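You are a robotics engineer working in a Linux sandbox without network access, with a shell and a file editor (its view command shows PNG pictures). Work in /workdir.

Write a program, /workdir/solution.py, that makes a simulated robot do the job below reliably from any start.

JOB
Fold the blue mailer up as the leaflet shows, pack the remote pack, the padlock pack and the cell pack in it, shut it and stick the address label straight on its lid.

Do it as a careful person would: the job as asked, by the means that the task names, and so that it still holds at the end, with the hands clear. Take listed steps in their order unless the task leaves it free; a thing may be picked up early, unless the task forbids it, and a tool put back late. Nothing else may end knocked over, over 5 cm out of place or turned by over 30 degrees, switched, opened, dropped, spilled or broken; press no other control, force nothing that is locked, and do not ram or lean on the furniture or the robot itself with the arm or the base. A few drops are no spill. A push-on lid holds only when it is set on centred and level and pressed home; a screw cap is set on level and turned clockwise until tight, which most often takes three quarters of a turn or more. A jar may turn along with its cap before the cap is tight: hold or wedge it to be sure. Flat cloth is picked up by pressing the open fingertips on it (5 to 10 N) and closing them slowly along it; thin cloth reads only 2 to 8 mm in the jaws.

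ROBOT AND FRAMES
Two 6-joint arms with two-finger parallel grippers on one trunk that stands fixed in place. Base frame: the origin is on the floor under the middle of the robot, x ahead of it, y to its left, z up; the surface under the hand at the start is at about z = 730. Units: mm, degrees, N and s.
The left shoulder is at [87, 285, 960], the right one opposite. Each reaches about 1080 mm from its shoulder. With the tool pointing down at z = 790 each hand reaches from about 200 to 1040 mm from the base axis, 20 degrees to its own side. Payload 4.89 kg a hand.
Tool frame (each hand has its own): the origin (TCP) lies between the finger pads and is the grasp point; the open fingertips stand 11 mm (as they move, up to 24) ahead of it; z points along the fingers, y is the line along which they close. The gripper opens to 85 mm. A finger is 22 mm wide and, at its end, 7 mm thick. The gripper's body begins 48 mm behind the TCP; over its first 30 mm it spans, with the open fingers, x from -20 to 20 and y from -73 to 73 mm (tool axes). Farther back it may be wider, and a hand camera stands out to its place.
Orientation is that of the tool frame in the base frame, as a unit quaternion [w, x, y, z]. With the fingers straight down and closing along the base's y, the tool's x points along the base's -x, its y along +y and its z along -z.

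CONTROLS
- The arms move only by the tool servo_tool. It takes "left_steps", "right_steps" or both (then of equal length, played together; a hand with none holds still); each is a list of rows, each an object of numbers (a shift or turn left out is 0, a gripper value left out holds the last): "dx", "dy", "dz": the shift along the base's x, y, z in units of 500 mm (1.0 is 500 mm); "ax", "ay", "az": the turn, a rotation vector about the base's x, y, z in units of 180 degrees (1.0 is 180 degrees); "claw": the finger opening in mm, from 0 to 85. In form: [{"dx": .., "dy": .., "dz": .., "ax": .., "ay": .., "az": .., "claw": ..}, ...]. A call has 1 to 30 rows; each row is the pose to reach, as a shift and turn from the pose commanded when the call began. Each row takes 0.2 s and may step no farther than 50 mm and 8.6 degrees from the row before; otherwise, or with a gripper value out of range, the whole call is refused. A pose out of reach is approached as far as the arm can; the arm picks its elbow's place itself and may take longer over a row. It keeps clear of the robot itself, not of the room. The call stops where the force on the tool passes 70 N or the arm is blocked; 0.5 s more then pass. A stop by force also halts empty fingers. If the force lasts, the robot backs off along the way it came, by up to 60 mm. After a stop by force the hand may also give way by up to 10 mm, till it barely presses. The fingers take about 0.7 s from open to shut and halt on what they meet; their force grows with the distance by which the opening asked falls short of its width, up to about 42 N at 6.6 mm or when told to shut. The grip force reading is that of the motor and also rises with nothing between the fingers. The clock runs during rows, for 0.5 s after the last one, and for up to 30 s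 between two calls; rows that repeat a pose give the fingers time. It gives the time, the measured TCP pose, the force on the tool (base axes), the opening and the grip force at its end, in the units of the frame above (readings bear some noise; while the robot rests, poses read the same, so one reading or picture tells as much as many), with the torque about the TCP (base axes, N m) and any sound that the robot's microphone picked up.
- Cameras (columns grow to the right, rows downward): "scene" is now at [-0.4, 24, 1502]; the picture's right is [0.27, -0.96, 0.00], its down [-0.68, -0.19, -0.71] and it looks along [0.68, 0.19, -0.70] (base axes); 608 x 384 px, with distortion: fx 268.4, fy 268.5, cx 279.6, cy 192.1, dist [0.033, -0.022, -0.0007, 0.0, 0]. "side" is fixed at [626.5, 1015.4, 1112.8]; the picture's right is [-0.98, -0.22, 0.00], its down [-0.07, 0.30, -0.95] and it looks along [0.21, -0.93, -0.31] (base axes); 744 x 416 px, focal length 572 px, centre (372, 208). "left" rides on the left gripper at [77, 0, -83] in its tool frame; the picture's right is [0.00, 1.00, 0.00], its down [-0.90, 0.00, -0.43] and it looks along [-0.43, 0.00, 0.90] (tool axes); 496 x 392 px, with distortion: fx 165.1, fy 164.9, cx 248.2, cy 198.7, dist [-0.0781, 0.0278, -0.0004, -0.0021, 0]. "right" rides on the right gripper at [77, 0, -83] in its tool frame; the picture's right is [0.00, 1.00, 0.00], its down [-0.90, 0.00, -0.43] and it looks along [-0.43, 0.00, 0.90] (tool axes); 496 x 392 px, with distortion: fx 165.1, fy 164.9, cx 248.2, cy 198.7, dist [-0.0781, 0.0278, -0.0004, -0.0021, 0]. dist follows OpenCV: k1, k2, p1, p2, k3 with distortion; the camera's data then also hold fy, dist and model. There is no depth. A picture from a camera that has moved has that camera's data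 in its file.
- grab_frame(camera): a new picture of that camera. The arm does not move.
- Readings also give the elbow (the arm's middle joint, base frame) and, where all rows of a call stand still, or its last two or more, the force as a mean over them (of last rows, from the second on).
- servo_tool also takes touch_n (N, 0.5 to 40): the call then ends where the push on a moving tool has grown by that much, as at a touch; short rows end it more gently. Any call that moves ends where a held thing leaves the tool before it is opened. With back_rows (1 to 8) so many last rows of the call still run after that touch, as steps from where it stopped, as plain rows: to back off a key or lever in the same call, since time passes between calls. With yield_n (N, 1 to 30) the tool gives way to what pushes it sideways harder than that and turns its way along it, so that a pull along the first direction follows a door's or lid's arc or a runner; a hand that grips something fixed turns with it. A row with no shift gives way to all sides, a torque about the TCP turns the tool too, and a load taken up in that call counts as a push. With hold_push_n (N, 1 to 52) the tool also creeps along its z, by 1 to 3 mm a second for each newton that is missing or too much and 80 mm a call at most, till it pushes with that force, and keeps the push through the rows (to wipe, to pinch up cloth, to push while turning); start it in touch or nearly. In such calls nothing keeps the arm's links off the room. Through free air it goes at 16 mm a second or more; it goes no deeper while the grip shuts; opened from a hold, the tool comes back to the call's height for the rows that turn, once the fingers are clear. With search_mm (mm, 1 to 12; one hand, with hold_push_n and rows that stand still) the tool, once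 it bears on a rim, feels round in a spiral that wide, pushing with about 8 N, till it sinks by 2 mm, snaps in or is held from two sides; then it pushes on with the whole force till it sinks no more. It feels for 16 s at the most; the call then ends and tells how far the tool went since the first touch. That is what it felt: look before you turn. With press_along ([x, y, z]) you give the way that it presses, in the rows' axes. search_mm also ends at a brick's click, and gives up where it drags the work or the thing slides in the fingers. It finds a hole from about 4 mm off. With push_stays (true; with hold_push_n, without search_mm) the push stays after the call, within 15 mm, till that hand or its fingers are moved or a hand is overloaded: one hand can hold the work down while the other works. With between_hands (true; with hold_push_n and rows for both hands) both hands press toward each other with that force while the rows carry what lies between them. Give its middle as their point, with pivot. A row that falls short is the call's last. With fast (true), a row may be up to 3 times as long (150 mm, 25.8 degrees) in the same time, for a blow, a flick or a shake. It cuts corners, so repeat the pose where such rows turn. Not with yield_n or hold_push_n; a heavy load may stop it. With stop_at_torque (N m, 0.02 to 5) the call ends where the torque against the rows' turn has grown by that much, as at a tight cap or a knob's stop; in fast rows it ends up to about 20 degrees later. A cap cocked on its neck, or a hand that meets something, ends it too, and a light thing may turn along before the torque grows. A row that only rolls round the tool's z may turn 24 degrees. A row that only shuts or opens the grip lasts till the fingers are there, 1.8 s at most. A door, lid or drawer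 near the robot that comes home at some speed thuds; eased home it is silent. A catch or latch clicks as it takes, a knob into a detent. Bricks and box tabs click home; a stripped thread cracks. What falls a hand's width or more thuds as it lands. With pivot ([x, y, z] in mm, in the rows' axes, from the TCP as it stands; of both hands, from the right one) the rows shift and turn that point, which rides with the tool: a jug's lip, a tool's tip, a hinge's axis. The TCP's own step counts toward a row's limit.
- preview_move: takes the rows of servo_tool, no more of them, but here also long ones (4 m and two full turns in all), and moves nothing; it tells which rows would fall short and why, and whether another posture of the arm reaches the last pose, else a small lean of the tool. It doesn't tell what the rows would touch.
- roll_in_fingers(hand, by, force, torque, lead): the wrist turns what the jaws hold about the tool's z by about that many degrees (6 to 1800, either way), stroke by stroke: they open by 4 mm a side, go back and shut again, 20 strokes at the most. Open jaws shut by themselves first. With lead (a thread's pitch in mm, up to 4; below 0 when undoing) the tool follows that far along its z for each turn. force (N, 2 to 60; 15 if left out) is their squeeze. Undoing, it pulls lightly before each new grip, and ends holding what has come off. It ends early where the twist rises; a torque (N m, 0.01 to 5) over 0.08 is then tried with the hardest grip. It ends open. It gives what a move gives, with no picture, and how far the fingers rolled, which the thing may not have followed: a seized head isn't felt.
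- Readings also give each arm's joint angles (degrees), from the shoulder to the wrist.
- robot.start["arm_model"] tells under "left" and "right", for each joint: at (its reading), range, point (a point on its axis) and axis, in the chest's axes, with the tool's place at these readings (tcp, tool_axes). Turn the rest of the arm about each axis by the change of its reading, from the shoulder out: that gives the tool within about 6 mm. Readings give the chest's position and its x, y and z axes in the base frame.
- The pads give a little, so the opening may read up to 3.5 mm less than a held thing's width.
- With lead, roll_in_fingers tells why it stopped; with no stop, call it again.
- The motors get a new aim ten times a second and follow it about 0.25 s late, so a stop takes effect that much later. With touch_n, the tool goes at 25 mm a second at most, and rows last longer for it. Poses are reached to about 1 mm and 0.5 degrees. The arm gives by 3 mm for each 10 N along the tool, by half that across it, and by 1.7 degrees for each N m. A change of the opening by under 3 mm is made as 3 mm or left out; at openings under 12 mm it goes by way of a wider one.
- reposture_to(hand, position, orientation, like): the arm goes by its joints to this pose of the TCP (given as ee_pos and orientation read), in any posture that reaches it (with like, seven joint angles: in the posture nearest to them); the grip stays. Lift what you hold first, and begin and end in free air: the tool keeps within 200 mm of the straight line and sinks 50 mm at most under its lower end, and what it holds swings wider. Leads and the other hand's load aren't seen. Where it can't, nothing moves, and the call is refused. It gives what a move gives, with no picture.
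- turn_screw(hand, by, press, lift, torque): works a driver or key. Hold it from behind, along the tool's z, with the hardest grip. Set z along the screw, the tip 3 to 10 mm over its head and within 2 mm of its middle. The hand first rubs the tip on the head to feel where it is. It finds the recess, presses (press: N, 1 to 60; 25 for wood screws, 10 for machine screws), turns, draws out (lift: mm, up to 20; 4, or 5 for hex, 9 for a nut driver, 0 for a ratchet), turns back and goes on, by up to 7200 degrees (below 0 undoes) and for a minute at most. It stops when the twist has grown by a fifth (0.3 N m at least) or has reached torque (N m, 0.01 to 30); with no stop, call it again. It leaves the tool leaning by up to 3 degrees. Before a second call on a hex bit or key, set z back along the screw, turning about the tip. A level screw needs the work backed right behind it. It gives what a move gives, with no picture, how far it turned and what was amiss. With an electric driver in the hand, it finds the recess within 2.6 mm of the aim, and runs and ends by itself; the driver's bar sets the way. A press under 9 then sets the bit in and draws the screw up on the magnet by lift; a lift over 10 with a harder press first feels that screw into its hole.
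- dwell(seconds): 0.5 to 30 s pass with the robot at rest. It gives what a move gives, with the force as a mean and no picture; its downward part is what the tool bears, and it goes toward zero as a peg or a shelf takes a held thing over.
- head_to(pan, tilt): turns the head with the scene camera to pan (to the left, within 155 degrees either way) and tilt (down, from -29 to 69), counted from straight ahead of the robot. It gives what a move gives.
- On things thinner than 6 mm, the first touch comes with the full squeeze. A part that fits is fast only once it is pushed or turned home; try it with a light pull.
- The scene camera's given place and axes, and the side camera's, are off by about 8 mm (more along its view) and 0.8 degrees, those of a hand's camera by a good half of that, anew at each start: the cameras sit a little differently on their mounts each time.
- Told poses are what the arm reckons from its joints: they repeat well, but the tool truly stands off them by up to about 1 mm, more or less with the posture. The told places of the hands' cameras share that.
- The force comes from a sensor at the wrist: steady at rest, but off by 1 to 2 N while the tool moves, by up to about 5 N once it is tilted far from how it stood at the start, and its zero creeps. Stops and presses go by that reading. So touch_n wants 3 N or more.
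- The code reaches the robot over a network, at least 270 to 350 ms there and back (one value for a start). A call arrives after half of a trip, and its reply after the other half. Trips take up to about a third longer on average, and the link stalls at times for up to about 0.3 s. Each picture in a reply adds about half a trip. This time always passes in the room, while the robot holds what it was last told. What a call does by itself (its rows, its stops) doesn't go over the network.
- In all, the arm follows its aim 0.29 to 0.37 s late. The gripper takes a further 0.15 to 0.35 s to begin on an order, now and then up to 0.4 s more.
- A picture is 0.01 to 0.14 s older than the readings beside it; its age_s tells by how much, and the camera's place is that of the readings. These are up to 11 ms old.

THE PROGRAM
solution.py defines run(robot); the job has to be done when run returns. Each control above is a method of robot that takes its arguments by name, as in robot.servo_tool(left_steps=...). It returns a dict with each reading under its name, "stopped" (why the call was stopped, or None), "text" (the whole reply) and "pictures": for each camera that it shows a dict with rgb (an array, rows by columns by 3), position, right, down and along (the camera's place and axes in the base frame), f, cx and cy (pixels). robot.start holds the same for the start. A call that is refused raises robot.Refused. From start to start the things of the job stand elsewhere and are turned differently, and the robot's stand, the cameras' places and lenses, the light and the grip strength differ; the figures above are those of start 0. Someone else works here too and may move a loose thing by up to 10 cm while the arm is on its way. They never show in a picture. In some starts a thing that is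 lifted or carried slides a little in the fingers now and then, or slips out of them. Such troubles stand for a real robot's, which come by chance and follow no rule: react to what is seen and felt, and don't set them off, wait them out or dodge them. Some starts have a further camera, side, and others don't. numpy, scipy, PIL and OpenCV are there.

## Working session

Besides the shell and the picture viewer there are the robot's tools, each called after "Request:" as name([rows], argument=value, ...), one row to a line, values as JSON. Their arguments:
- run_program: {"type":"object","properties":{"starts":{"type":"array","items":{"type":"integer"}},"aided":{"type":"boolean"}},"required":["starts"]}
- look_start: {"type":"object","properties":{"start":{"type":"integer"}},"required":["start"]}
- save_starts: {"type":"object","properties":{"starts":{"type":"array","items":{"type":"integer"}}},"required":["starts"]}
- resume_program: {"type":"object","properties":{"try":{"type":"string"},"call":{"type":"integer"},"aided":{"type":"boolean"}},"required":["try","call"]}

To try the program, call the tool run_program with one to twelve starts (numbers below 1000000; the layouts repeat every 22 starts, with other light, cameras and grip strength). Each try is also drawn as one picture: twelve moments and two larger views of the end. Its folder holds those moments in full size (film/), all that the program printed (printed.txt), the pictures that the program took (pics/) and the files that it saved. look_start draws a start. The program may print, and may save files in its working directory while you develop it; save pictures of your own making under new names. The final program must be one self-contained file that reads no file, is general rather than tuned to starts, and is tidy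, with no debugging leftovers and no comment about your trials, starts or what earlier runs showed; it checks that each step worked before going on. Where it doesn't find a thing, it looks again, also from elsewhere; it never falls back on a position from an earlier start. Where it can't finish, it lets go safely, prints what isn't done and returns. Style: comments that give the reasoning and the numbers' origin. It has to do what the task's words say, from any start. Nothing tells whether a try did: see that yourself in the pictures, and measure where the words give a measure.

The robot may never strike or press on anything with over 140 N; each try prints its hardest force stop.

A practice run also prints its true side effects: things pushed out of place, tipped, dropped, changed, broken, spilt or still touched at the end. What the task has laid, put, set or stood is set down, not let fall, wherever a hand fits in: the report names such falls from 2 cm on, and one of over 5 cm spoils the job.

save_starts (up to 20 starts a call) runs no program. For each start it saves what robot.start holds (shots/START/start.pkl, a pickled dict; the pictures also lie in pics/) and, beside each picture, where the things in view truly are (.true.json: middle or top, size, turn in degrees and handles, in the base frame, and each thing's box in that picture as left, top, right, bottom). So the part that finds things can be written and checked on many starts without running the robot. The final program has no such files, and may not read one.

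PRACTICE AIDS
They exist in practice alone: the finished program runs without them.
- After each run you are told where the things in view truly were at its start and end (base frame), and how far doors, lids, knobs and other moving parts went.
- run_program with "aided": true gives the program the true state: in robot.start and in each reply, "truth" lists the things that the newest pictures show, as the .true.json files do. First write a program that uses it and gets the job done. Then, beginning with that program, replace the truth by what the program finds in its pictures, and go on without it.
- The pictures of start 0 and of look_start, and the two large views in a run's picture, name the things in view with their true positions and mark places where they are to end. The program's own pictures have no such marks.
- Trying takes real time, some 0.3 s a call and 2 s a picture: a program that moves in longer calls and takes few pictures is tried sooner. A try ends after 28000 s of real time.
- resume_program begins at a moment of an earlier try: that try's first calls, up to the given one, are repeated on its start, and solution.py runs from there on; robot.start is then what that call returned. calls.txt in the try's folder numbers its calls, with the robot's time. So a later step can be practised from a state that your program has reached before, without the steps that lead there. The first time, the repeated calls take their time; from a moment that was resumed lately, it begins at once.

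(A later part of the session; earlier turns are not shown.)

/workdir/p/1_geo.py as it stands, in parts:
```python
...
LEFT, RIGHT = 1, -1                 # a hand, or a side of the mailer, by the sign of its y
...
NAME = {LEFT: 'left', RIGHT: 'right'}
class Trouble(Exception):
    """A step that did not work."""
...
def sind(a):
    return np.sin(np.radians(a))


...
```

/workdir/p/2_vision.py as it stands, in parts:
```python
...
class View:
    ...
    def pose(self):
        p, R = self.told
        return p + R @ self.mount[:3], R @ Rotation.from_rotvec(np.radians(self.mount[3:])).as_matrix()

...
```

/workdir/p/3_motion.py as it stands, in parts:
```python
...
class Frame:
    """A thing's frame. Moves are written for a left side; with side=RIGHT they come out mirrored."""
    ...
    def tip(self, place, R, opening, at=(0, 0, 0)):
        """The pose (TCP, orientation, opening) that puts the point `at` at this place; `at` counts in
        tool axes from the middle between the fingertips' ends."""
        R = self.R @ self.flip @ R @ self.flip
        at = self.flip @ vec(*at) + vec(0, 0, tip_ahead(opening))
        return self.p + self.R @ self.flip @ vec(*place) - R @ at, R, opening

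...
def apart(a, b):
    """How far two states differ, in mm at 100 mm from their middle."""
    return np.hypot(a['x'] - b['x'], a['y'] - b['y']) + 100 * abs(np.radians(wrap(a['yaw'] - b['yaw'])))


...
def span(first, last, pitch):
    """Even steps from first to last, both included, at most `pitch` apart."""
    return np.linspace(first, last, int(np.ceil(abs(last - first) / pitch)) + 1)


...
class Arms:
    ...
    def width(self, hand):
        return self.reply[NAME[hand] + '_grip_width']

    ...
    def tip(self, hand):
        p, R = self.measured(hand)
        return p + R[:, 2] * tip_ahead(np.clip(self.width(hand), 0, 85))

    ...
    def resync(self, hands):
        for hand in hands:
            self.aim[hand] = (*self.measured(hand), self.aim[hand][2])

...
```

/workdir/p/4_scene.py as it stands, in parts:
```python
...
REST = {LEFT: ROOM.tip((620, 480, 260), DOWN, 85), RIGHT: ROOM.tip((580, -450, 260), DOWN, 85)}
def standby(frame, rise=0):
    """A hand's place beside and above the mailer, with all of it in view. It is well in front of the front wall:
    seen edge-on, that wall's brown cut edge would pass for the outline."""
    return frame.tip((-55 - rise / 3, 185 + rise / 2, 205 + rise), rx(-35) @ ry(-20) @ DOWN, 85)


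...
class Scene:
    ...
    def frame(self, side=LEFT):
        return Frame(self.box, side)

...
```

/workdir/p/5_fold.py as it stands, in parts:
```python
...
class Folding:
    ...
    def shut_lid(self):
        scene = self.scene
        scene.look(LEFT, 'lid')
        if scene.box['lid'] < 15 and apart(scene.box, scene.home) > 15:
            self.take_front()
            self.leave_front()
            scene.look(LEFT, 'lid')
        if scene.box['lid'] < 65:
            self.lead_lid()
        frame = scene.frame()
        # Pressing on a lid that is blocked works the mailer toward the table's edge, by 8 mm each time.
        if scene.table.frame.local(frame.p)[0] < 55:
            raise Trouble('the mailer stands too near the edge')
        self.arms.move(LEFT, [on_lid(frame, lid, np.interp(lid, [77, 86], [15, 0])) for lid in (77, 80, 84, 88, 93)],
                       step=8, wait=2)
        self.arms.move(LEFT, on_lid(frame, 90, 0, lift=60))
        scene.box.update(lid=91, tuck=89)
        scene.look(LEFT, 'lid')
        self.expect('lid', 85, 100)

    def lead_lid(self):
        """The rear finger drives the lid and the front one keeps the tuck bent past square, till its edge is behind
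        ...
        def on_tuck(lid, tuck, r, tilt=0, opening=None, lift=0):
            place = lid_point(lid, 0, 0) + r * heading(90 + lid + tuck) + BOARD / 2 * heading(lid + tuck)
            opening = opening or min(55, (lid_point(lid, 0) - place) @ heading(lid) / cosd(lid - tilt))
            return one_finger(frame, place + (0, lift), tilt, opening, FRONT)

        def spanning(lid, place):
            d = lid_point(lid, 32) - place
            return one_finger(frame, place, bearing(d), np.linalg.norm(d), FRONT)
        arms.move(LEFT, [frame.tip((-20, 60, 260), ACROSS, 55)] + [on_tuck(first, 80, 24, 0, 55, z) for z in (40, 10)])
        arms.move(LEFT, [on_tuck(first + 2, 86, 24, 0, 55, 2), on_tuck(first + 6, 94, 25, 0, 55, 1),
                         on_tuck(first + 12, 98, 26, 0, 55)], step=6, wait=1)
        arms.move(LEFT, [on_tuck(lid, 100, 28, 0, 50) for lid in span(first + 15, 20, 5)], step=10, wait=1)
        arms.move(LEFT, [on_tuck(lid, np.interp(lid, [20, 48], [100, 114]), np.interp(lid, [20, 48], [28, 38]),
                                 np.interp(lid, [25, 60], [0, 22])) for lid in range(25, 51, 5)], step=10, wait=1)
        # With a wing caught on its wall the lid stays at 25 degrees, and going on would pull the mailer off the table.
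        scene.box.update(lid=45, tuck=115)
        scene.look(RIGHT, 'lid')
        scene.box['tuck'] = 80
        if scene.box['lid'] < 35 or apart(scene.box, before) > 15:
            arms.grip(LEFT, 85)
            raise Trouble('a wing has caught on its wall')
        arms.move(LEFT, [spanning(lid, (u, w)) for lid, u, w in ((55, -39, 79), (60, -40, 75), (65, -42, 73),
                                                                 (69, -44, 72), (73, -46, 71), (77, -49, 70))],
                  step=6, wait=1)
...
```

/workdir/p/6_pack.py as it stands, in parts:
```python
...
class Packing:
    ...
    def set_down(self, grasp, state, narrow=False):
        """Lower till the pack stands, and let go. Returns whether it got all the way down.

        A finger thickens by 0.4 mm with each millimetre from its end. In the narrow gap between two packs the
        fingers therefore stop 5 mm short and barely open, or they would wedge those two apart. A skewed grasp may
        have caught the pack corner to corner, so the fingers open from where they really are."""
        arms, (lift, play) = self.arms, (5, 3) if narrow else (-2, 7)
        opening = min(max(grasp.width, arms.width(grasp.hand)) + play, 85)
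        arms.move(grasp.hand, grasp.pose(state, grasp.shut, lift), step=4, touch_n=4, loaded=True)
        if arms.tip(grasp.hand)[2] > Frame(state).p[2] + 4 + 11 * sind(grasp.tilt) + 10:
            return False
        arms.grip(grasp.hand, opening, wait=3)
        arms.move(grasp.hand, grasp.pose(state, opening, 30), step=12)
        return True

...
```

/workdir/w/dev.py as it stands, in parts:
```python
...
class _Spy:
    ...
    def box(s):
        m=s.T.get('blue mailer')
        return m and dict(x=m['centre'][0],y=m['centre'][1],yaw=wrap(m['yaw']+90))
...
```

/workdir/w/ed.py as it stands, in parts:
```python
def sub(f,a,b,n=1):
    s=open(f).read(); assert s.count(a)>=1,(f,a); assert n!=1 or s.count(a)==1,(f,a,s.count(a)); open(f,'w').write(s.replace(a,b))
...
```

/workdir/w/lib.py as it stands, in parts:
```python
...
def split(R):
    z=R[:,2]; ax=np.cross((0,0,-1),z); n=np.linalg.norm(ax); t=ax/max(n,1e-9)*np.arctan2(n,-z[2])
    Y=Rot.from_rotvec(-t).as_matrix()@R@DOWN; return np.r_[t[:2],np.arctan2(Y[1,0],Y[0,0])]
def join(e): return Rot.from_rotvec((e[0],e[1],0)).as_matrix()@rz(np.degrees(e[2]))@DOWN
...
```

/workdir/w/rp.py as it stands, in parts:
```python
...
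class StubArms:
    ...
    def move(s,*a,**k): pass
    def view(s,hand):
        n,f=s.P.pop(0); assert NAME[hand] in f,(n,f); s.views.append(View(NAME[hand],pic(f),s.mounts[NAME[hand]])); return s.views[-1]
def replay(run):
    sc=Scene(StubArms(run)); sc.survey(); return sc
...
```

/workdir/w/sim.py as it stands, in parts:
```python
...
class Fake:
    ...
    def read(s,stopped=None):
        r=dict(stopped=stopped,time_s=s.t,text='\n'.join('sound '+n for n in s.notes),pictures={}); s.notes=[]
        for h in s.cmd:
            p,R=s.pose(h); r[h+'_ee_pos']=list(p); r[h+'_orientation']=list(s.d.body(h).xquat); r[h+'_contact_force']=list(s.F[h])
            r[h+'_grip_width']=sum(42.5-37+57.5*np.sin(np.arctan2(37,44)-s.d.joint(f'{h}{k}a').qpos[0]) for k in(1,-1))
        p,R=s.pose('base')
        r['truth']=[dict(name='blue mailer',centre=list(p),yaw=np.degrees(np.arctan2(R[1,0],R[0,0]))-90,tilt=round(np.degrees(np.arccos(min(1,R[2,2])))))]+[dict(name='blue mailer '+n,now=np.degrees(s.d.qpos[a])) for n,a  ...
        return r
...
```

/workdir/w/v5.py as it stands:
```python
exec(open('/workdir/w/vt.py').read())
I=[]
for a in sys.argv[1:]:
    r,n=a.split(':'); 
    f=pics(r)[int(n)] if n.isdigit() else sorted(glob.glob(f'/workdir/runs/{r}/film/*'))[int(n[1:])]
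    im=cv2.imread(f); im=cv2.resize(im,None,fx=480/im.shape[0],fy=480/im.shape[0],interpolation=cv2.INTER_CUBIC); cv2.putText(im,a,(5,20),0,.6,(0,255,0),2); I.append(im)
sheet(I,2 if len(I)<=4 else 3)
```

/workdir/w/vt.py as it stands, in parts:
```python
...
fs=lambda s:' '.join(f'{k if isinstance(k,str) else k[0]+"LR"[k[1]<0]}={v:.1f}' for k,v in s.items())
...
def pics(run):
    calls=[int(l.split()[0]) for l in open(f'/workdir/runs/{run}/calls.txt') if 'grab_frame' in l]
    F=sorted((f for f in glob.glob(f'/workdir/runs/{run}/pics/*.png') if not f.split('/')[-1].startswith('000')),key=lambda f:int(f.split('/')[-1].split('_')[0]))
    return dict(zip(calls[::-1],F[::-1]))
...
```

View /workdir/w/m.jpg

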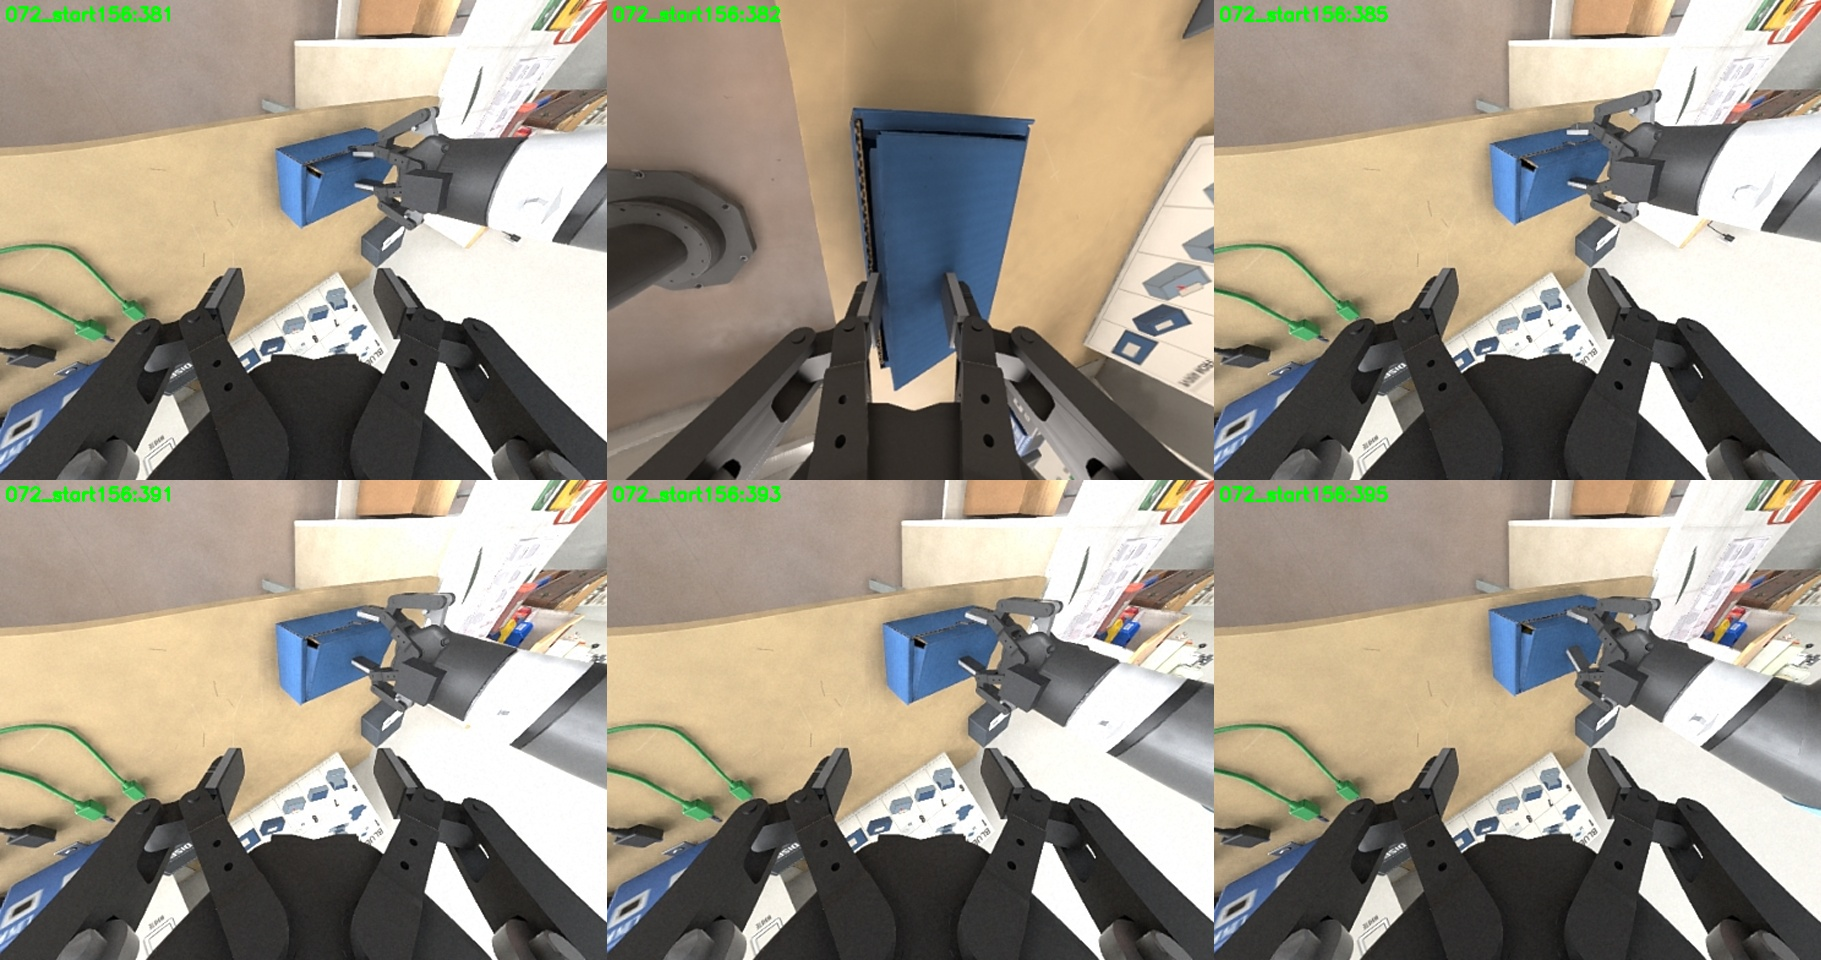

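```bash
cd /workdir; cat w/t6.py; sed -n 1,135p p/6_pack.py
```

```text
exec(open('/workdir/w/rp.py').read())
from multiprocessing import Pool
def folded(home):
    b={**home,'front':89.5,'back':89.5,'lid':0}
    for s in (LEFT,RIGHT): b.update({('outer',s):90,('strip',s):88,('inner',s):92,('front ear',s):90,('back ear',s):90})
    return b
def one(run):
    sc=replay(run); tb=sc.table; home=tb.frame.state(max(75,690-tb.edge),215-tb.frame.p[1]); box=folded(home); out=[run]
    P=sorted(pics(run).items()); lastleft=None
    for j,(n,f) in enumerate(P):
        if 'right' not in f: continue
        v=View('right',pic(f),sc.arms.mounts['right']); p,R=v.told
        if not(abs(p[2]-915)<8 and abs(p[1]-200)<60 and abs(R[1,2]-.12)<.06): continue
        fl=[g for m,g in P[:j] if 'left' in g][-1]
        if fl!=lastleft:
            vl=View('left',pic(fl),sc.arms.mounts['left']); box,_=Scene.measure(box,vl,blueness(vl),()); box,_=Scene.measure(box,vl,blueness(vl),()); lastleft=fl
        got,share=Scene.measure(box,v,blueness(v),()); o=f'  #{n} box dv={Frame(box).local(placed(got)[1])[1]:.1f} {share:.2f}'
        for nm in PACKS:
            st,sure=tb.locate(*PACKS[nm],[v],{**Frame(got).state(5,BERTHS[nm][1]*.8),'z':BOARD},30)
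            if sure>.3: o+=f' {nm[:3]} {Frame(got).local(placed(st)[1])[1]:.1f}/{wrap(st["yaw"]-got["yaw"],180):.0f}'
        out.append(o)
    return '\n'.join(out)
if __name__=='__main__':
    for o in Pool(4).map(one,[d.split('/')[1] for d in sorted(glob.glob(f'runs/{sys.argv[1]}_start*'))]): print(o)


# ---------------------------------------------------------------- packing

# Across the mailer, where each pack is set down and where it is then pushed to. The fingers' links keep the
# hand from the side walls. The outer packs end within 74 mm of the middle, as the wings come down at 77.5.
BERTHS = {'remote pack': (28, 50), 'padlock pack': (-28, -53), 'cell pack': (-2, -2)}
LOW, HIGH = 26, 78      # a carried pack's foot: over the other packs, over the mailer's rim
TILT = 12               # the hand leans this far toward the robot, to clear the raised lid

# Where the right hand passes lower than a pack's top while it folds (u0, u1, v0, v1)
LANES = ((-42, 20, -320, -220), (-30, 100, -258, -100), (100, 195, -275, -100))


def overhead(pose):
    """The pose raised over the tall things, and drawn in, as a stretched arm has no height to spare."""
    p, R, opening = pose
    rise = max(0, TABLE + 150 - p[2])
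    return p + rise * np.r_[-R[:2, 2], 1], R, opening


class Grasp:
    """A way to hold a pack: the hand is turned against its length by a multiple of 90 degrees and tilted
    about the closing line, which keeps the pads flat on its sides. With a skew, the hand comes down turned
    by that much more, and the shutting fingers turn the light pack square to them."""

    def __init__(self, name, hand, turn, tilt, skew=0):
        self.name, self.hand, self.turn, self.tilt, self.skew = name, hand, turn, tilt, skew
        self.width = PACKS[name][0].size[turn % 180 == 0]
        self.span = (self.width + 22 * sind(abs(skew))) / cosd(skew)    # what the 22 mm wide fingers have to pass
        self.open, self.shut = min(self.span + 14, 85), self.width - 2.5    # the lightest grip that the jaws have

    def pose(self, state, opening, lift=0, back=0):
        """With the fingers' lowest corner 4 mm over the pack's foot; `back` withdraws along the fingers."""
        return Frame(state).tip((0, 0, 4 + 11 * sind(self.tilt) + lift), rz(self.turn) @ ry(-self.tilt) @ DOWN, opening,
                                (0, 0, back))

    def squared(self, state):
        return {**state, 'yaw': state['yaw'] + self.skew}

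    def suits(self, state):
        """Whether the jaws open wide enough, and the camera stays more or less on the robot's side."""
        return self.span < 78 and abs(wrap(state['yaw'] + self.turn + self.skew)) <= 110

    def facing(self, state):
        """A pack lies the same when turned half round: the one of the two states that turns the hand less."""
        return {**state, 'yaw': wrap(state['yaw'] + self.turn, 180) - self.turn}

    def approach(self, state):
        return [self.pose(state, self.open, 25, 45), self.pose(state, self.open, 25), self.pose(state, self.open)]


class Packing:
    """Moving the packs out of the blank's way, and later into the mailer."""

    def __init__(self, scene, folding):
        self.scene, self.arms, self.folding = scene, scene.arms, folding
        self.taken = None       # the cells that the folding will need
        self.folded = False
        self.bumped = set()     # (pack, turn of the hand) for the grasps that met something
        self.parked = {}        # for each pack that was moved aside: by which hand, and where to
        self.begun = set()      # the packs that have been over the mailer

    # ---- planning

    def choose_home(self):
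        """Pick the work place: the front wall over the table's edge, the middle far enough out for the left elbow,
        and, of the places that both hands reach, the one where the blank meets the least."""
        scene, table = self.scene, self.scene.table
        options = []
        for y in (215, 200, 230, 185, 245):
            home = table.frame.state(max(75, 690 - table.edge), y - table.frame.p[1])
            swept = np.any([table.under(MAILER, state, 8) for state in sliding(scene.box, home, 8)], axis=0)
            options.append((np.sum(swept & table.tall) // 30, len(options), home, swept))
        for _, _, scene.home, swept in sorted(options, key=lambda option: option[:2]):
            frame, name = Frame(scene.home), next(iter(PACKS))
            grasp = Grasp(name, RIGHT, 0, TILT)
            if (self.arms.reaches(RIGHT, [grasp.pose(frame.state(5, BERTHS[name][0]), grasp.shut, HIGH)])
                    and self.arms.reaches(LEFT, [fork(frame, -134, z, 50) for z in (90, 20)])):
                break
        u, v, _ = np.moveaxis(frame.local(table.cells), -1, 0)
        self.taken = np.any([swept] + [(u0 < u) & (u < u1) & (v0 < v) & (v < v1) for u0, u1, v0, v1 in LANES], axis=0)

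    def others(self, name, margin=0):
        table = self.scene.table
        return np.any([table.under(PACKS[other][0], state, margin) for other, state in self.scene.packs.items()
                       if other != name] + [np.zeros_like(table.tall)], axis=0)

    def gaps(self, name, poses, box):
        """How near each point of a hand that goes through these poses comes to the tall things (80 mm at most),
        the other packs and, if its state is given, the folded mailer with its raised lid. The packs' places are
        known three times as well as the rest, so a millimetre from them counts as three."""
        table = self.scene.table
        poses = poses[:1] + [pose for a, b in zip(poses, poses[1:]) for pose in between(a, b, rows_needed(a, b, 15, 8))]
        points = np.vstack([hand_points(pose) for pose in poses])
        height = points[:, 2] - TABLE
        gaps = [np.maximum(table.distance(table.tall, points), height - 80),
                3 * np.maximum(table.distance(self.others(name), points), height - 18)]
        if box:
            u, v, w = Frame(box).local(points).T
            gaps += [np.max([abs(u) - 55, abs(v) - 97, w - 67], axis=0),
                     np.max([abs(u - 56) - 12, abs(v) - 140, w - 225], axis=0)]
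        return np.min(gaps, axis=0)

    def route(self, grasp, state, box):
        """The poses that carry a pack low from where it lies to the mailer's right side, round the lid."""
        frame = Frame(box)
        u, v, _ = frame.local(placed(state)[1])
        stops = [frame.state(min(u, 190), -235), frame.state(20, -225)] if u > 60 else []
        stops = [grasp.facing(stop) for stop in stops + [frame.state(5, -165)]]
        return [grasp.pose(stop, grasp.shut, LOW) for stop in [state] + stops]

    def parked_by(self, name):
        """The hand that set a pack where it now lies, if any."""
        hand, place = self.parked.get(name, (None, None))
        return hand if hand and apart(place, self.scene.packs[name]) < 12 else None

    def packing_grasp(self, name, state, box, margin):
        """The grasp that takes a pack from here straight into the mailer, if there is one."""
        for turn in sorted((0, 180), key=lambda turn: abs(wrap(state['yaw'] + turn))):
            grasp = Grasp(name, RIGHT, turn, TILT)
            if (grasp.suits(state) and (name, turn) not in self.bumped
                    and self.gaps(name, grasp.approach(state) + self.route(grasp, state, box), box).min() > margin
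                    and self.arms.reaches(RIGHT, grasp.approach(state))):
                return grasp
        return None

    def any_grasps(self, name, state):
        """The grasps that can be made here, the roomiest and plainest first. A steeper tilt reaches farther.
        The left hand helps once, and only till the lid is up, which is then in the way of its forearm."""
        options, hands = [], (RIGHT,) if self.folded or self.parked_by(name) else (RIGHT, LEFT)
        for tilt, turn, skew, hand in product((TILT, 25, 35, 44), (0, 180, 90, -90), (0, -20, 20), hands):
            grasp = Grasp(name, hand, turn, tilt, skew)
            if grasp.suits(state) and (name, turn) not in self.bumped:
                way = grasp.approach(grasp.squared(state))
```

```bash
cd /workdir && sed -i 's/abs(p\[2\]-915)<8/abs(p[2]-915)<25/' w/t6.py && time python w/t6.py 070 2>&1 | cut -c1-110; sed -n 225,256p p/6_pack.py
```

```text
070_start144
  #290 box dv=1.1 0.54 rem 26.7/-0
  #296 box dv=9.2 0.56 rem 41.5/0
  #302 box dv=11.9 0.53 rem 47.1/0
  #308 box dv=12.7 0.52 rem 49.3/0
  #314 box dv=12.5 0.51 rem 48.9/0
  #334 box dv=-0.7 0.49 rem 50.3/-0 pad -27.5/-1
  #340 box dv=-2.5 0.57 rem 50.3/-0 pad -50.5/-1
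  #346 box dv=-2.6 0.54 rem 50.5/-0 pad -52.6/-1
  #366 box dv=0.2 0.53 rem 51.8/-0 pad -52.7/0 cel -1.9/-1
070_start145
  #273 box dv=1.8 0.60 rem 25.9/0
  #279 box dv=12.0 0.62 rem 38.7/-0
  #285 box dv=16.6 0.63 rem 44.1/1
  #291 box dv=18.4 0.62 rem 46.9/1
  #297 box dv=19.2 0.69 rem 48.0/0
  #317 box dv=-0.1 0.59 rem 49.6/0 pad -27.7/-1
  #323 box dv=-4.2 0.58 rem 50.3/-0 pad -48.4/1
  #329 box dv=-4.8 0.68 rem 50.5/-0 pad -52.4/1
  #349 box dv=0.6 0.60 rem 51.5/-1 pad -54.2/2 cel -3.5/1
070_start146
  #289 box dv=3.0 0.46 rem 28.2/1
  #295 box dv=4.7 0.45 rem 48.0/1
  #315 box dv=0.3 0.49 rem 49.6/-0 pad -28.2/0
  #321 box dv=-2.0 0.52 rem 49.8/0 pad -48.5/0
  #327 box dv=-2.3 0.57 rem 49.9/0 pad -50.7/-1
  #333 box dv=-2.4 0.53 rem 50.2/0 pad -51.1/-1
  #353 box dv=0.8 0.51 rem 51.4/0 pad -51.7/1 cel -3.1/1
070_start147
  #292 box dv=2.3 0.62 rem 24.1/1
  #298 box dv=11.0 0.62 rem 40.9/1
  #304 box dv=14.4 0.65 rem 46.9/1
  #310 box dv=15.1 0.64 rem 47.0/2
  #330 box dv=0.6 0.60 rem 48.6/0 pad -31.3/1
  #336 box dv=-2.0 0.57 rem 49.9/1 pad -50.8/-0
  #342 box dv=-2.3 0.59 rem 49.8/1 pad -52.0/-0
  #362 box dv=2.4 0.64 rem 51.2/0 pad -53.0/-1 cel -5.3/0
070_start149
  #370 box dv=1.9 0.57 rem 26.2/0
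  #376 box dv=6.9 0.56 rem 43.8/2
  #382 box dv=7.1 0.59 rem 48.5/2
  #402 box dv=0.3 0.53 rem 49.9/1 pad -28.6/-1
  #408 box dv=-0.5 0.59 rem 50.0/1 pad -52.8/-2
  #428 box dv=1.0 0.59 rem 51.0/0 pad -52.6/-3 cel -4.7/1
070_start153
  #293 box dv=3.0 0.69 rem 25.6/0
  #299 box dv=11.5 0.66 rem 40.8/-0
  #305 box dv=14.6 0.65 rem 45.8/-0
  #311 box dv=15.7 0.61 rem 47.7/-1
  #317 box dv=16.3 0.63 rem 48.3/-0
  #337 box dv=0.6 0.62 rem 49.4/-1 pad -28.3/-1
  #343 box dv=-2.2 0.63 rem 51.0/-0 pad -48.4/1
  #349 box dv=-2.4 0.62 rem 51.0/0 pad -51.6/1
  #369 box dv=1.5 0.69 rem 51.8/-1 pad -51.0/1 cel -2.3/-0
070_start154
  #258 box dv=1.5 0.61 rem 26.5/1
  #264 box dv=5.9 0.65 rem 43.1/0
  #270 box dv=8.4 0.60 rem 46.1/0
  #276 box dv=9.0 0.66 rem 46.6/1
  #282 box dv=9.0 0.64 rem 48.0/-0
  #288 box dv=9.3 0.64 rem 47.6/0
  #308 box dv=-0.0 0.56 rem 49.4/0 pad -27.9/-2
  #314 box dv=-3.2 0.55 rem 50.1/1 pad -50.7/1
  #320 box dv=-3.3 0.60 rem 50.0/0 pad -53.0/1
  #343 box dv=0.5 0.62 rem 50.3/-0 pad -55.5/2 cel -5.6/1
070_start155
  #278 box dv=2.5 0.64 rem 26.2/1
  #284 box dv=5.8 0.65 rem 47.6/2
  #304 box dv=0.1 0.63 rem 47.7/2 pad -28.9/0
  #310 box dv=-1.2 0.68 rem 48.0/2 pad -51.6/-1
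  #330 box dv=1.6 0.66 rem 47.7/2 pad -51.9/-0 cel -4.7/1
070_start156
  #249 box dv=2.3 0.70 rem 27.4/1
  #255 box dv=11.4 0.74 rem 38.6/0
  #261 box dv=15.6 0.70 rem 44.4/0
  #267 box dv=17.2 0.74 rem 46.6/-0
  #273 box dv=17.9 0.70 rem 47.5/-0
  #279 box dv=18.1 0.71 rem 48.2/-0
  #299 box dv=-0.6 0.61 rem 49.3/-1 pad -27.9/0
  #305 box dv=-2.6 0.63 rem 49.5/-1 pad -50.4/1
  #311 box dv=-2.9 0.61 rem 50.1/0 pad -51.7/0
  #331 box dv=0.4 0.69 rem 53.0/-1 pad -52.2/0 cel -1.9/0
070_start157
  #297 box dv=3.5 0.64 rem 25.6/0
  #303 box dv=14.0 0.61 rem 40.3/-0
  #309 box dv=18.0 0.60 rem 46.7/-0
  #315 box dv=19.8 0.59 rem 49.2/-0
  #335 box dv=0.8 0.57 rem 49.8/-0 pad -28.9/-2
  #341 box dv=-1.6 0.59 rem 50.2/-0 pad -49.3/0
  #347 box dv=-1.7 0.62 rem 50.2/0 pad -51.3/0
  #367 box dv=2.1 0.61 rem 51.5/-1 pad -51.0/0 cel -4.5/1
070_start170
  #294 box dv=1.7 0.52 rem 28.6/0
  #300 box dv=3.8 0.48 rem 48.9/0
  #320 box dv=0.1 0.43 rem 48.9/-0 pad -27.7/-1
  #326 box dv=-0.7 0.53 rem 48.7/-0 pad -51.6/-1
  #346 box dv=0.0 0.49 rem 50.5/-0 pad -51.0/0 cel -1.1/-1
070_start172
  #269 box dv=2.9 0.56 rem 27.8/0
  #275 box dv=9.5 0.59 rem 44.3/0
  #281 box dv=10.2 0.57 rem 49.9/0
  #301 box dv=0.6 0.57 rem 50.3/0 pad -28.5/0
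  #307 box dv=-0.9 0.60 rem 50.6/-0 pad -50.5/-0
  #313 box dv=-1.3 0.58 rem 50.6/0 pad -51.9/0
  #333 box dv=1.6 0.57 rem 54.3/-1 pad -52.5/1 cel -2.1/-1
    def picked(self, grasp, lift, refuge):
        """Take a pack up. If the work with it goes wrong, it is set down at the refuge and not let fall."""
        arms, name, state = self.arms, grasp.name, grasp.squared(self.scene.packs[grasp.name])
        first, *way = grasp.approach(state)
        arms.move(grasp.hand, first, wait=1)
        if arms.move(grasp.hand, way, step=5, touch_n=6):
            self.bumped.add((name, grasp.turn))
            raise Trouble(f'the fingers came down on something beside the {name}')
        self.bumped.clear()
        arms.move(grasp.hand, grasp.pose(state, grasp.shut), wait=3)
        if arms.width(grasp.hand) > grasp.span + 3:     # that is 7 degrees askew, or has something else with it
            raise Trouble(f'the {name} does not sit square in the jaws')
        try:
            self.carry(grasp, [grasp.pose(state, grasp.shut, lift)])
            yield
        except Trouble:
            if self.holds(grasp):
                (x, y, _), R = arms.measured(grasp.hand)
                above = grasp.pose(refuge, grasp.shut, HIGH)
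                self.carry(grasp, [(vec(x, y, above[0][2]), R, grasp.shut), above, grasp.pose(refuge, grasp.shut, 12)])
                self.set_down(grasp, refuge)
                self.scene.packs[name] = refuge
            raise

    def holds(self, grasp):
        """Empty jaws reach the opening asked; a pack stops them about 2 mm short of it."""
        return self.arms.width(grasp.hand) > grasp.shut + .8

    def carry(self, grasp, way):
        self.arms.move(grasp.hand, way, step=25, loaded=True)
        if not self.holds(grasp):
            raise Trouble(f'the {grasp.name} is not in the {NAME[grasp.hand]} hand')
real	0m27.950s
user	0m53.417s
sys	0m1.336s
```

```bash
cd /workdir; cat w/ed.py; python - <<'E'
exec(open('w/ed.py').read())
sub(P,"""# hand from the side walls. The outer packs end within 74 mm of the middle, as the wings come down at 77.5.
BERTHS = {'remote pack': (28, 50), 'padlock pack': (-28, -53), 'cell pack': (-2, -2)}""",
"""# hand from the side walls. The outer packs end within 70 mm of the middle, as the wings come down at 77.5.
BERTHS = {'remote pack': (28, 47), 'padlock pack': (-28, -50), 'cell pack': (-3, -3)}""")
sub(P,"""        A finger thickens by 0.4 mm with each millimetre from its end. In the narrow gap between two packs the
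        fingers therefore stop 5 mm short and barely open, or they would wedge those two apart. A skewed grasp may
        have caught the pack corner to corner, so the fingers open from where they really are.\"\"\"
        arms, (lift, play) = self.arms, (5, 3) if narrow else (-2, 7)
        opening = min(max(grasp.width, arms.width(grasp.hand)) + play, 85)
        arms.move(grasp.hand, grasp.pose(state, grasp.shut, lift), step=4, touch_n=4, loaded=True)
        if arms.tip(grasp.hand)[2] > Frame(state).p[2] + 4 + 11 * sind(grasp.tilt) + 10:
            return False
""","""        In the narrow gap between two packs there is no room for the fingers: they would wedge those two out under
        the lid's wings. There they stop just over them, and the pack slides down its last 15 mm by itself. A skewed
        grasp may have caught the pack corner to corner, so the fingers open from where they really are.\"\"\"
        arms, (lift, play) = self.arms, (15, 3) if narrow else (-2, 7)
        opening = min(max(grasp.width, arms.width(grasp.hand)) + play, 85)
        touched = arms.move(grasp.hand, grasp.pose(state, grasp.shut, lift), step=4, touch_n=4, loaded=True)
        if touched and arms.tip(grasp.hand)[2] > Frame(state).p[2] + 4 + 11 * sind(grasp.tilt) + 10:
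            return False
""")
sub(F,"""        arms.move(LEFT, [on_tuck(lid, 100, 28, 0, 50) for lid in span(first + 15, 20, 5)], step=10, wait=1)
        arms.move(LEFT, [on_tuck(lid, np.interp(lid, [20, 48], [100, 114]), np.interp(lid, [20, 48], [28, 38]),
                                 np.interp(lid, [25, 60], [0, 22])) for lid in range(25, 51, 5)], step=10, wait=1)
""","""        arms.move(LEFT, [on_tuck(lid, np.interp(lid, [20, 48], [100, 114]), np.interp(lid, [20, 48], [28, 38]),
                                 np.interp(lid, [25, 60], [0, 22]), 50 if lid < 23 else None)
                         for lid in span(min(first + 15, 50), 50, 5)], step=10, wait=1)
""")
E
cat > w/x.py <<'E'
FINE=('Lw','Rw')
def CUSTOM(scene,folding,packing,labelling):
    arms=scene.arms; self=folding
    arms.aim={h:REST[h] for h in NAME}; arms.resync(NAME); scene.box.update(lid=45,tuck=89)
    arms.move(RIGHT,standby(scene.frame(RIGHT)))
    _m=arms.move
    def mv(hand,way,*a,**k):
        r=_m(hand,way,*a,**k); arms.view(RIGHT); return r
    arms.move=mv
    self.shut_lid()
CALL=389
E
sed -n 384,392p runs/070_start156/calls.txt | tr '\n' ';'
w/build dev "RESUME=('/workdir/w/s156.pk',9)
$(cat w/x.py)"
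```

```text
def sub(f,a,b,n=1):
    s=open(f).read(); assert s.count(a)>=1,(f,a); assert n!=1 or s.count(a)==1,(f,a,s.count(a)); open(f,'w').write(s.replace(a,b))
G,V,M,S,F,P,L,R=('p/'+n+'.py' for n in '1_geo 2_vision 3_motion 4_scene 5_fold 6_pack 7_label 8_run'.split())
384 761.6 s servo_tool;385 761.9 s grab_frame;386 764.0 s servo_tool;387 766.6 s servo_tool;388 768.1 s servo_tool;389 773.5 s servo_tool;390 775.6 s servo_tool;391 775.9 s grab_frame;392 781.0 s servo_tool;
```

Request:
resume_program(try="070_start156", call=389, aided=true)

```text
start 156: the program ran to its end; ended at 797 s after 15 calls; force stops 0; side effects: none; picture: runs/073_start156/film.png
truly, at the start (base frame, mm): blue mailer middle [773.0, 171.0, 731.0], turned -91.0 degrees; remote pack middle [723.0, -89.0, 739.0], turned -84.0 degrees; blue mailer inside top [777.0, 171.0, 733.0], turned -91.0 degrees; padlock pack middle [910.0, 0.0, 738.0], turned 45.0 degrees; cell pack middle [658.0, 10.0, 738.0], turned -90.0 degrees; address label middle [926.0, 446.0, 806.0], turned -72.0 degrees; blue mailer left front ear middle [694.0, 285.0, 731.0], turned to -0.0 degrees (shut 90.0, open 0.0); green lead middle [727.0, -170.0, 734.0]; blue mailer left inner wall middle [777.0, 365.0, 731.0], turned to -0.0 degrees (shut 90.0, open 0.0); blue mailer left wall top middle [776.0, 331.0, 731.0], turned to -0.0 degrees (shut 90.0, open 0.0); black lead middle [727.0, -275.0, 734.0]; blue mailer left outer wall middle [776.0, 296.0, 731.0], turned to -0.0 degrees (shut 90.0, open 0.0); blue mailer front wall middle [690.0, 173.0, 731.0], turned to 0.0 degrees (shut 90.0, open 0.0); blue mailer right inner wall middle [769.0, -23.0, 731.0], turned to -0.0 degrees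 (shut 90.0, open 0.0); blue mailer right front ear middle [689.0, 60.0, 731.0], turned to -0.0 degrees (shut 90.0, open 0.0); green plug middle [828.0, -144.0, 737.0], turned -90.0 degrees
truly, at the end (base frame, mm): blue mailer middle [695.0, 217.0, 731.0], turned -88.0 degrees; remote pack middle [697.0, 273.0, 742.0], turned -89.0 degrees; blue mailer inside top [699.0, 217.0, 733.0], turned -88.0 degrees; padlock pack middle [701.0, 163.0, 741.0], turned -88.0 degrees; cell pack middle [700.0, 215.0, 741.0], turned -88.0 degrees; address label middle [926.0, 446.0, 806.0], turned -72.0 degrees; blue mailer tuck flap middle [651.0, 216.0, 851.0], turned to 75.7 degrees (shut 90.0, open 0.0); blue mailer lid middle [711.0, 217.0, 830.0], turned to 44.0 degrees (shut 90.0, open 0.0); blue mailer front wall middle [643.0, 215.0, 763.0], turned to 89.6 degrees (shut 90.0, open 0.0); blue mailer right lid wing middle [697.0, 136.0, 814.0], turned to 92.1 degrees (shut 90.0, open 0.0); blue mailer left lid wing middle [692.0, 298.0, 814.0], turned to 92.7 degrees (shut 90.0, open 0.0); blue mailer right wall top middle [698.0, 127.0, 794.0], turned to 91.2 degrees (shut 90.0, open 0.0); blue mailer left wall top middle [692.0, 307.0, 794.0], turned to 94.2 degrees (shut 90.0, open 0.0); blue mailer back wall middle [746.0, 218.0, 763.0], turned to 90.7 degrees (shut 90.0, open 0.0); blue mailer right inner wall middle [698.0, 130.0, 764.0], turned to 88.1 degrees (shut 90.0, open 0.0); blue mailer left front ear middle [663.0, 306.0, 762.0], turned to 89.4 degrees (shut 90.0, open 0.0)
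truly, parts that move: blue mailer left front ear turns from 90 (shut) to 0 (open) degrees: -0 at the start, -0 to 89.5 on the way, 89.4 at the end; blue mailer left inner wall turns from 90 (shut) to 0 (open) degrees: -0 at the start, -0 to 85.2 on the way, 85.2 at the end; blue mailer left wall top turns from 90 (shut) to 0 (open) degrees: -0 at the start, -0 to 94.2 on the way, 94.2 at the end; blue mailer left outer wall turns from 90 (shut) to 0 (open) degrees: -0 at the start, -0 to 89.6 on the way, 89.6 at the end; blue mailer front wall turns from 90 (shut) to 0 (open) degrees: 0 at the start, 0 to 89.8 on the way, 89.6 at the end; blue mailer right inner wall turns from 90 (shut) to 0 (open) degrees: -0 at the start, -0 to 88.1 on the way, 88.1 at the end; blue mailer right front ear turns from 90 (shut) to 0 (open) degrees: -0 at the start, -0 to -0 on the way, -0 at the end; blue mailer tuck flap turns from 90 (shut) to 0 (open) degrees: 108.8 at the start, 75.7 to 108.8 on the way, 75.7 at the end
The mailer is folded, packed, shut and labelled.
```

```bash
cd /workdir && cat runs/073_start156/log.txt | cut -c1-260; python w/v5.py $(python - <<'E'
exec(open('/workdir/w/vt.py').read())
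print(' '.join(f'073_start156:{k}' for k in sorted(pics('073_start156'))[-7:][2:6]))
E
)
```

```text
#390 CUSTOM3 R(-56,-185,204)w85 Lw=92.8 Ls=94 Lfe=89 Lo=90 Li=85 tuck=76 lid=44 front=90 Rw=92.1 Rs=91 Ro=90 Ri=88 back=91 M(-12,1,1,0,0) rem(-7,56,12,0,0) pad(-5,-52,11,2,0) cell(-6,-1,11,2,0) lab(238,228,76,18,0)
#391 view_from1 L(-55,185,205)w85
  look#393 0.83 err(1.9,-1.7,1.1) lid=46/44?
  look#393b 0.84 err(1.8,-1.5,1.0) lid=44/44?
#394 lead_lid14 L(-5,-1,140)w55 M(-2,2,1,-1,0)
#396 lead_lid15 L(-13,0,105)w56 lid=58 M(5,0,1,0,0) rem(10,56,12,-1,0) pad(10,-53,11,0,0) cell(10,-1,11,0,0)
#398 lead_lid17 L(-15,0,97)w44 tuck=80 lid=64 M(15,1,1,0,0) rem(19,57,12,-1,0) pad(19,-53,11,0,0) cell(20,-1,11,0,0)
#400 view_from1 R(-55,-185,205)w85 FR(1,3,-3)
  look#402 0.80 err(0.6,-0.7,-0.0) lid=65/64
  look#402b 0.79 err(0.5,-0.7,-0.1) lid=66/64
#403 lead_lid25 L(-33,-1,106)w85 FR(1,3,-4) tuck=76 lid=44 M(-1,1,1,0,0)
EXC Trouble('a wing has caught on its wall') @ lead_lid:1373 < shut_lid:1335 < CUSTOM:2069
== end call 404 t=796
```

View /workdir/w/m.jpg

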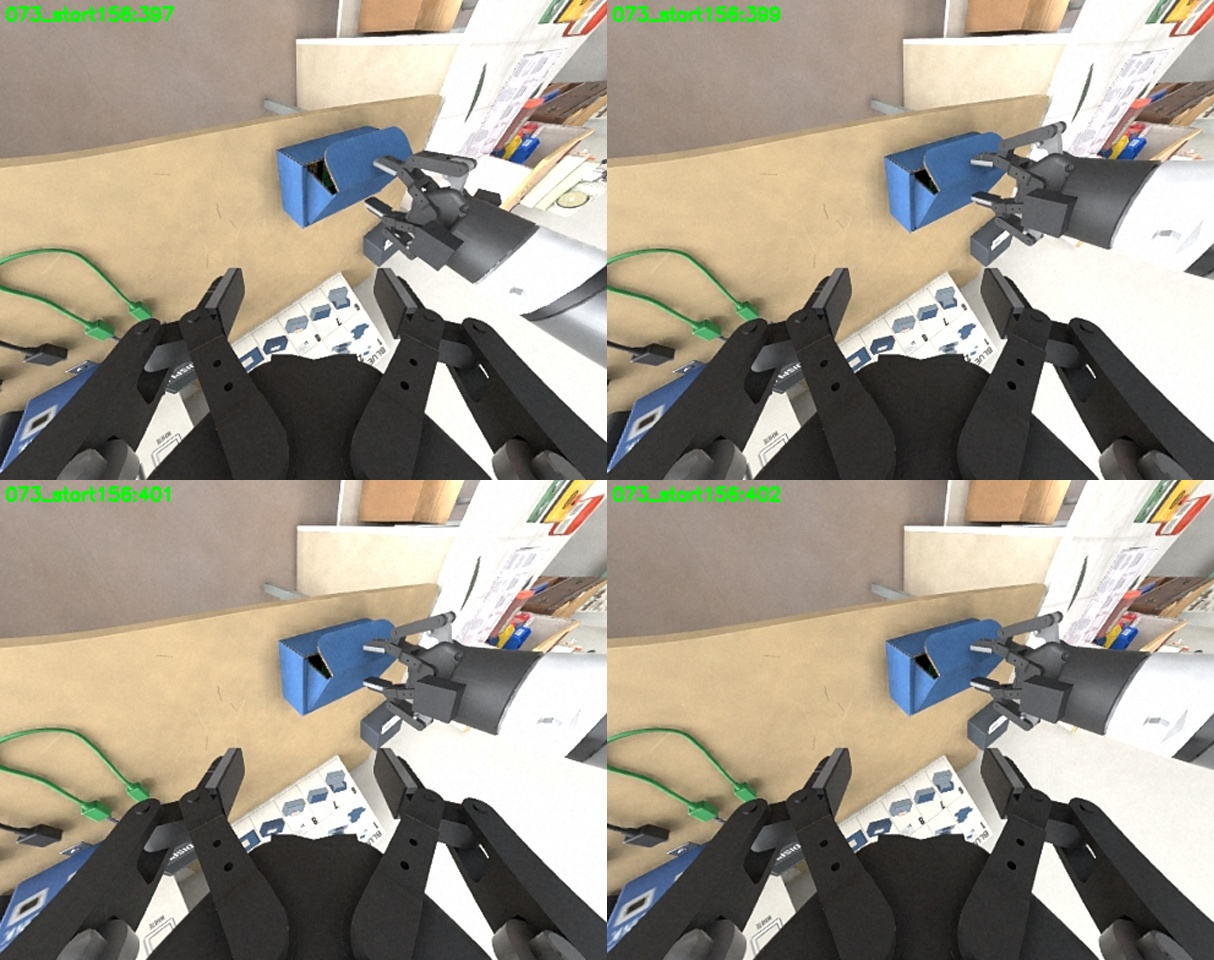

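```bash
cd /workdir; python - <<'E'
exec(open('w/ed.py').read())
sub(F,"""        arms.move(LEFT, [on_tuck(lid, np.interp(lid, [20, 48], [100, 114]), np.interp(lid, [20, 48], [28, 38]),
                                 np.interp(lid, [25, 60], [0, 22]), 50 if lid < 23 else None)
                         for lid in span(min(first + 15, 50), 50, 5)], step=10, wait=1)
""","""        arms.move(LEFT, [on_tuck(lid, 100, 28, 0, 50) for lid in span(first + 15, 20, 5)], step=10, wait=1)
        arms.move(LEFT, [on_tuck(lid, np.interp(lid, [20, 48], [100, 114]), np.interp(lid, [20, 48], [28, 38]),
                                 np.interp(lid, [25, 60], [0, 22])) for lid in range(25, 51, 5)], step=10, wait=1)
""")
sub(F,"""        if scene.box['lid'] < 65:
            self.lead_lid()
""","""        if scene.box['lid'] < 25:
            self.lead_lid()
        elif scene.box['lid'] < 65:     # a push on the tuck would only shove the mailer away
            raise Trouble('the lid has sprung back half open')
""")
E
cat > w/t21.py <<'E'
exec(open('/workdir/w/rp.py').read())
run=sys.argv[1]; sc=replay(run); print({k:fs(v) for k,v in sc.packs.items()})
print(sorted((k,v.split('/')[-1][4:-4]) for k,v in pics(run).items() if 225<k<275))
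E
python w/t21.py 070_start156; grep -n "def seen_from_above" -A22 p/6_pack.py
```

```text
{'remote pack': 'x=724.3 y=-88.7 z=0.0 yaw=6.5', 'padlock pack': 'x=911.5 y=0.3 z=0.0 yaw=-44.5', 'cell pack': 'x=659.3 y=9.5 z=0.0 yaw=0.7'}
[(230, 'left'), (232, 'left'), (235, 'right'), (242, 'left'), (249, 'right'), (255, 'right'), (261, 'right'), (267, 'right'), (273, 'right')]
189:    def seen_from_above(self, grasp):
190-        """Hover over a pack and measure it again. Returns whether it lay where it was thought to."""
191-        scene, name, hand = self.scene, grasp.name, grasp.hand
192-        before = scene.packs[name]
193-        hover = grasp.approach(grasp.squared(before))[0]
194-        # Glare may hide a pack from one side, so there are other sides to look from.
195-        others = [ROOM.tip((before['x'] - 30, before['y'], 130), ry(-20) @ rz(turn) @ DOWN, 85)
196-                  for turn in (0, 70, -70)]
197-        for pose in [hover] + others:
198-            if pose is hover or self.arms.reaches(hand, [pose]):
199-                self.travel(hand, pose)
200-                view = self.arms.view(hand)
201-                state, sure = max((scene.table.locate(*PACKS[name], [view], before, radius) for radius in (24, 120)),
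202-                                  key=lambda t: t[1])
203-                if sure > .55:
204-                    scene.packs[name] = {**state, 'yaw': before['yaw'] + wrap(state['yaw'] - before['yaw'], 180)}
205-                    if apart(scene.packs[name], before) < 12:
206-                        if pose is not hover:
207-                            self.travel(hand, hover)
208-                        return True
209-                    break
210-        else:
211-            self.travel(hand, REST[hand])
```

```bash
cd /workdir && w/build dev "UPTO=99"; tail -2 solution.py; awk 'length>120' p/*.py | wc -l
```

```text
CHEAT=0;UPTO=99;RESUME=None
UPTO=99
0
```

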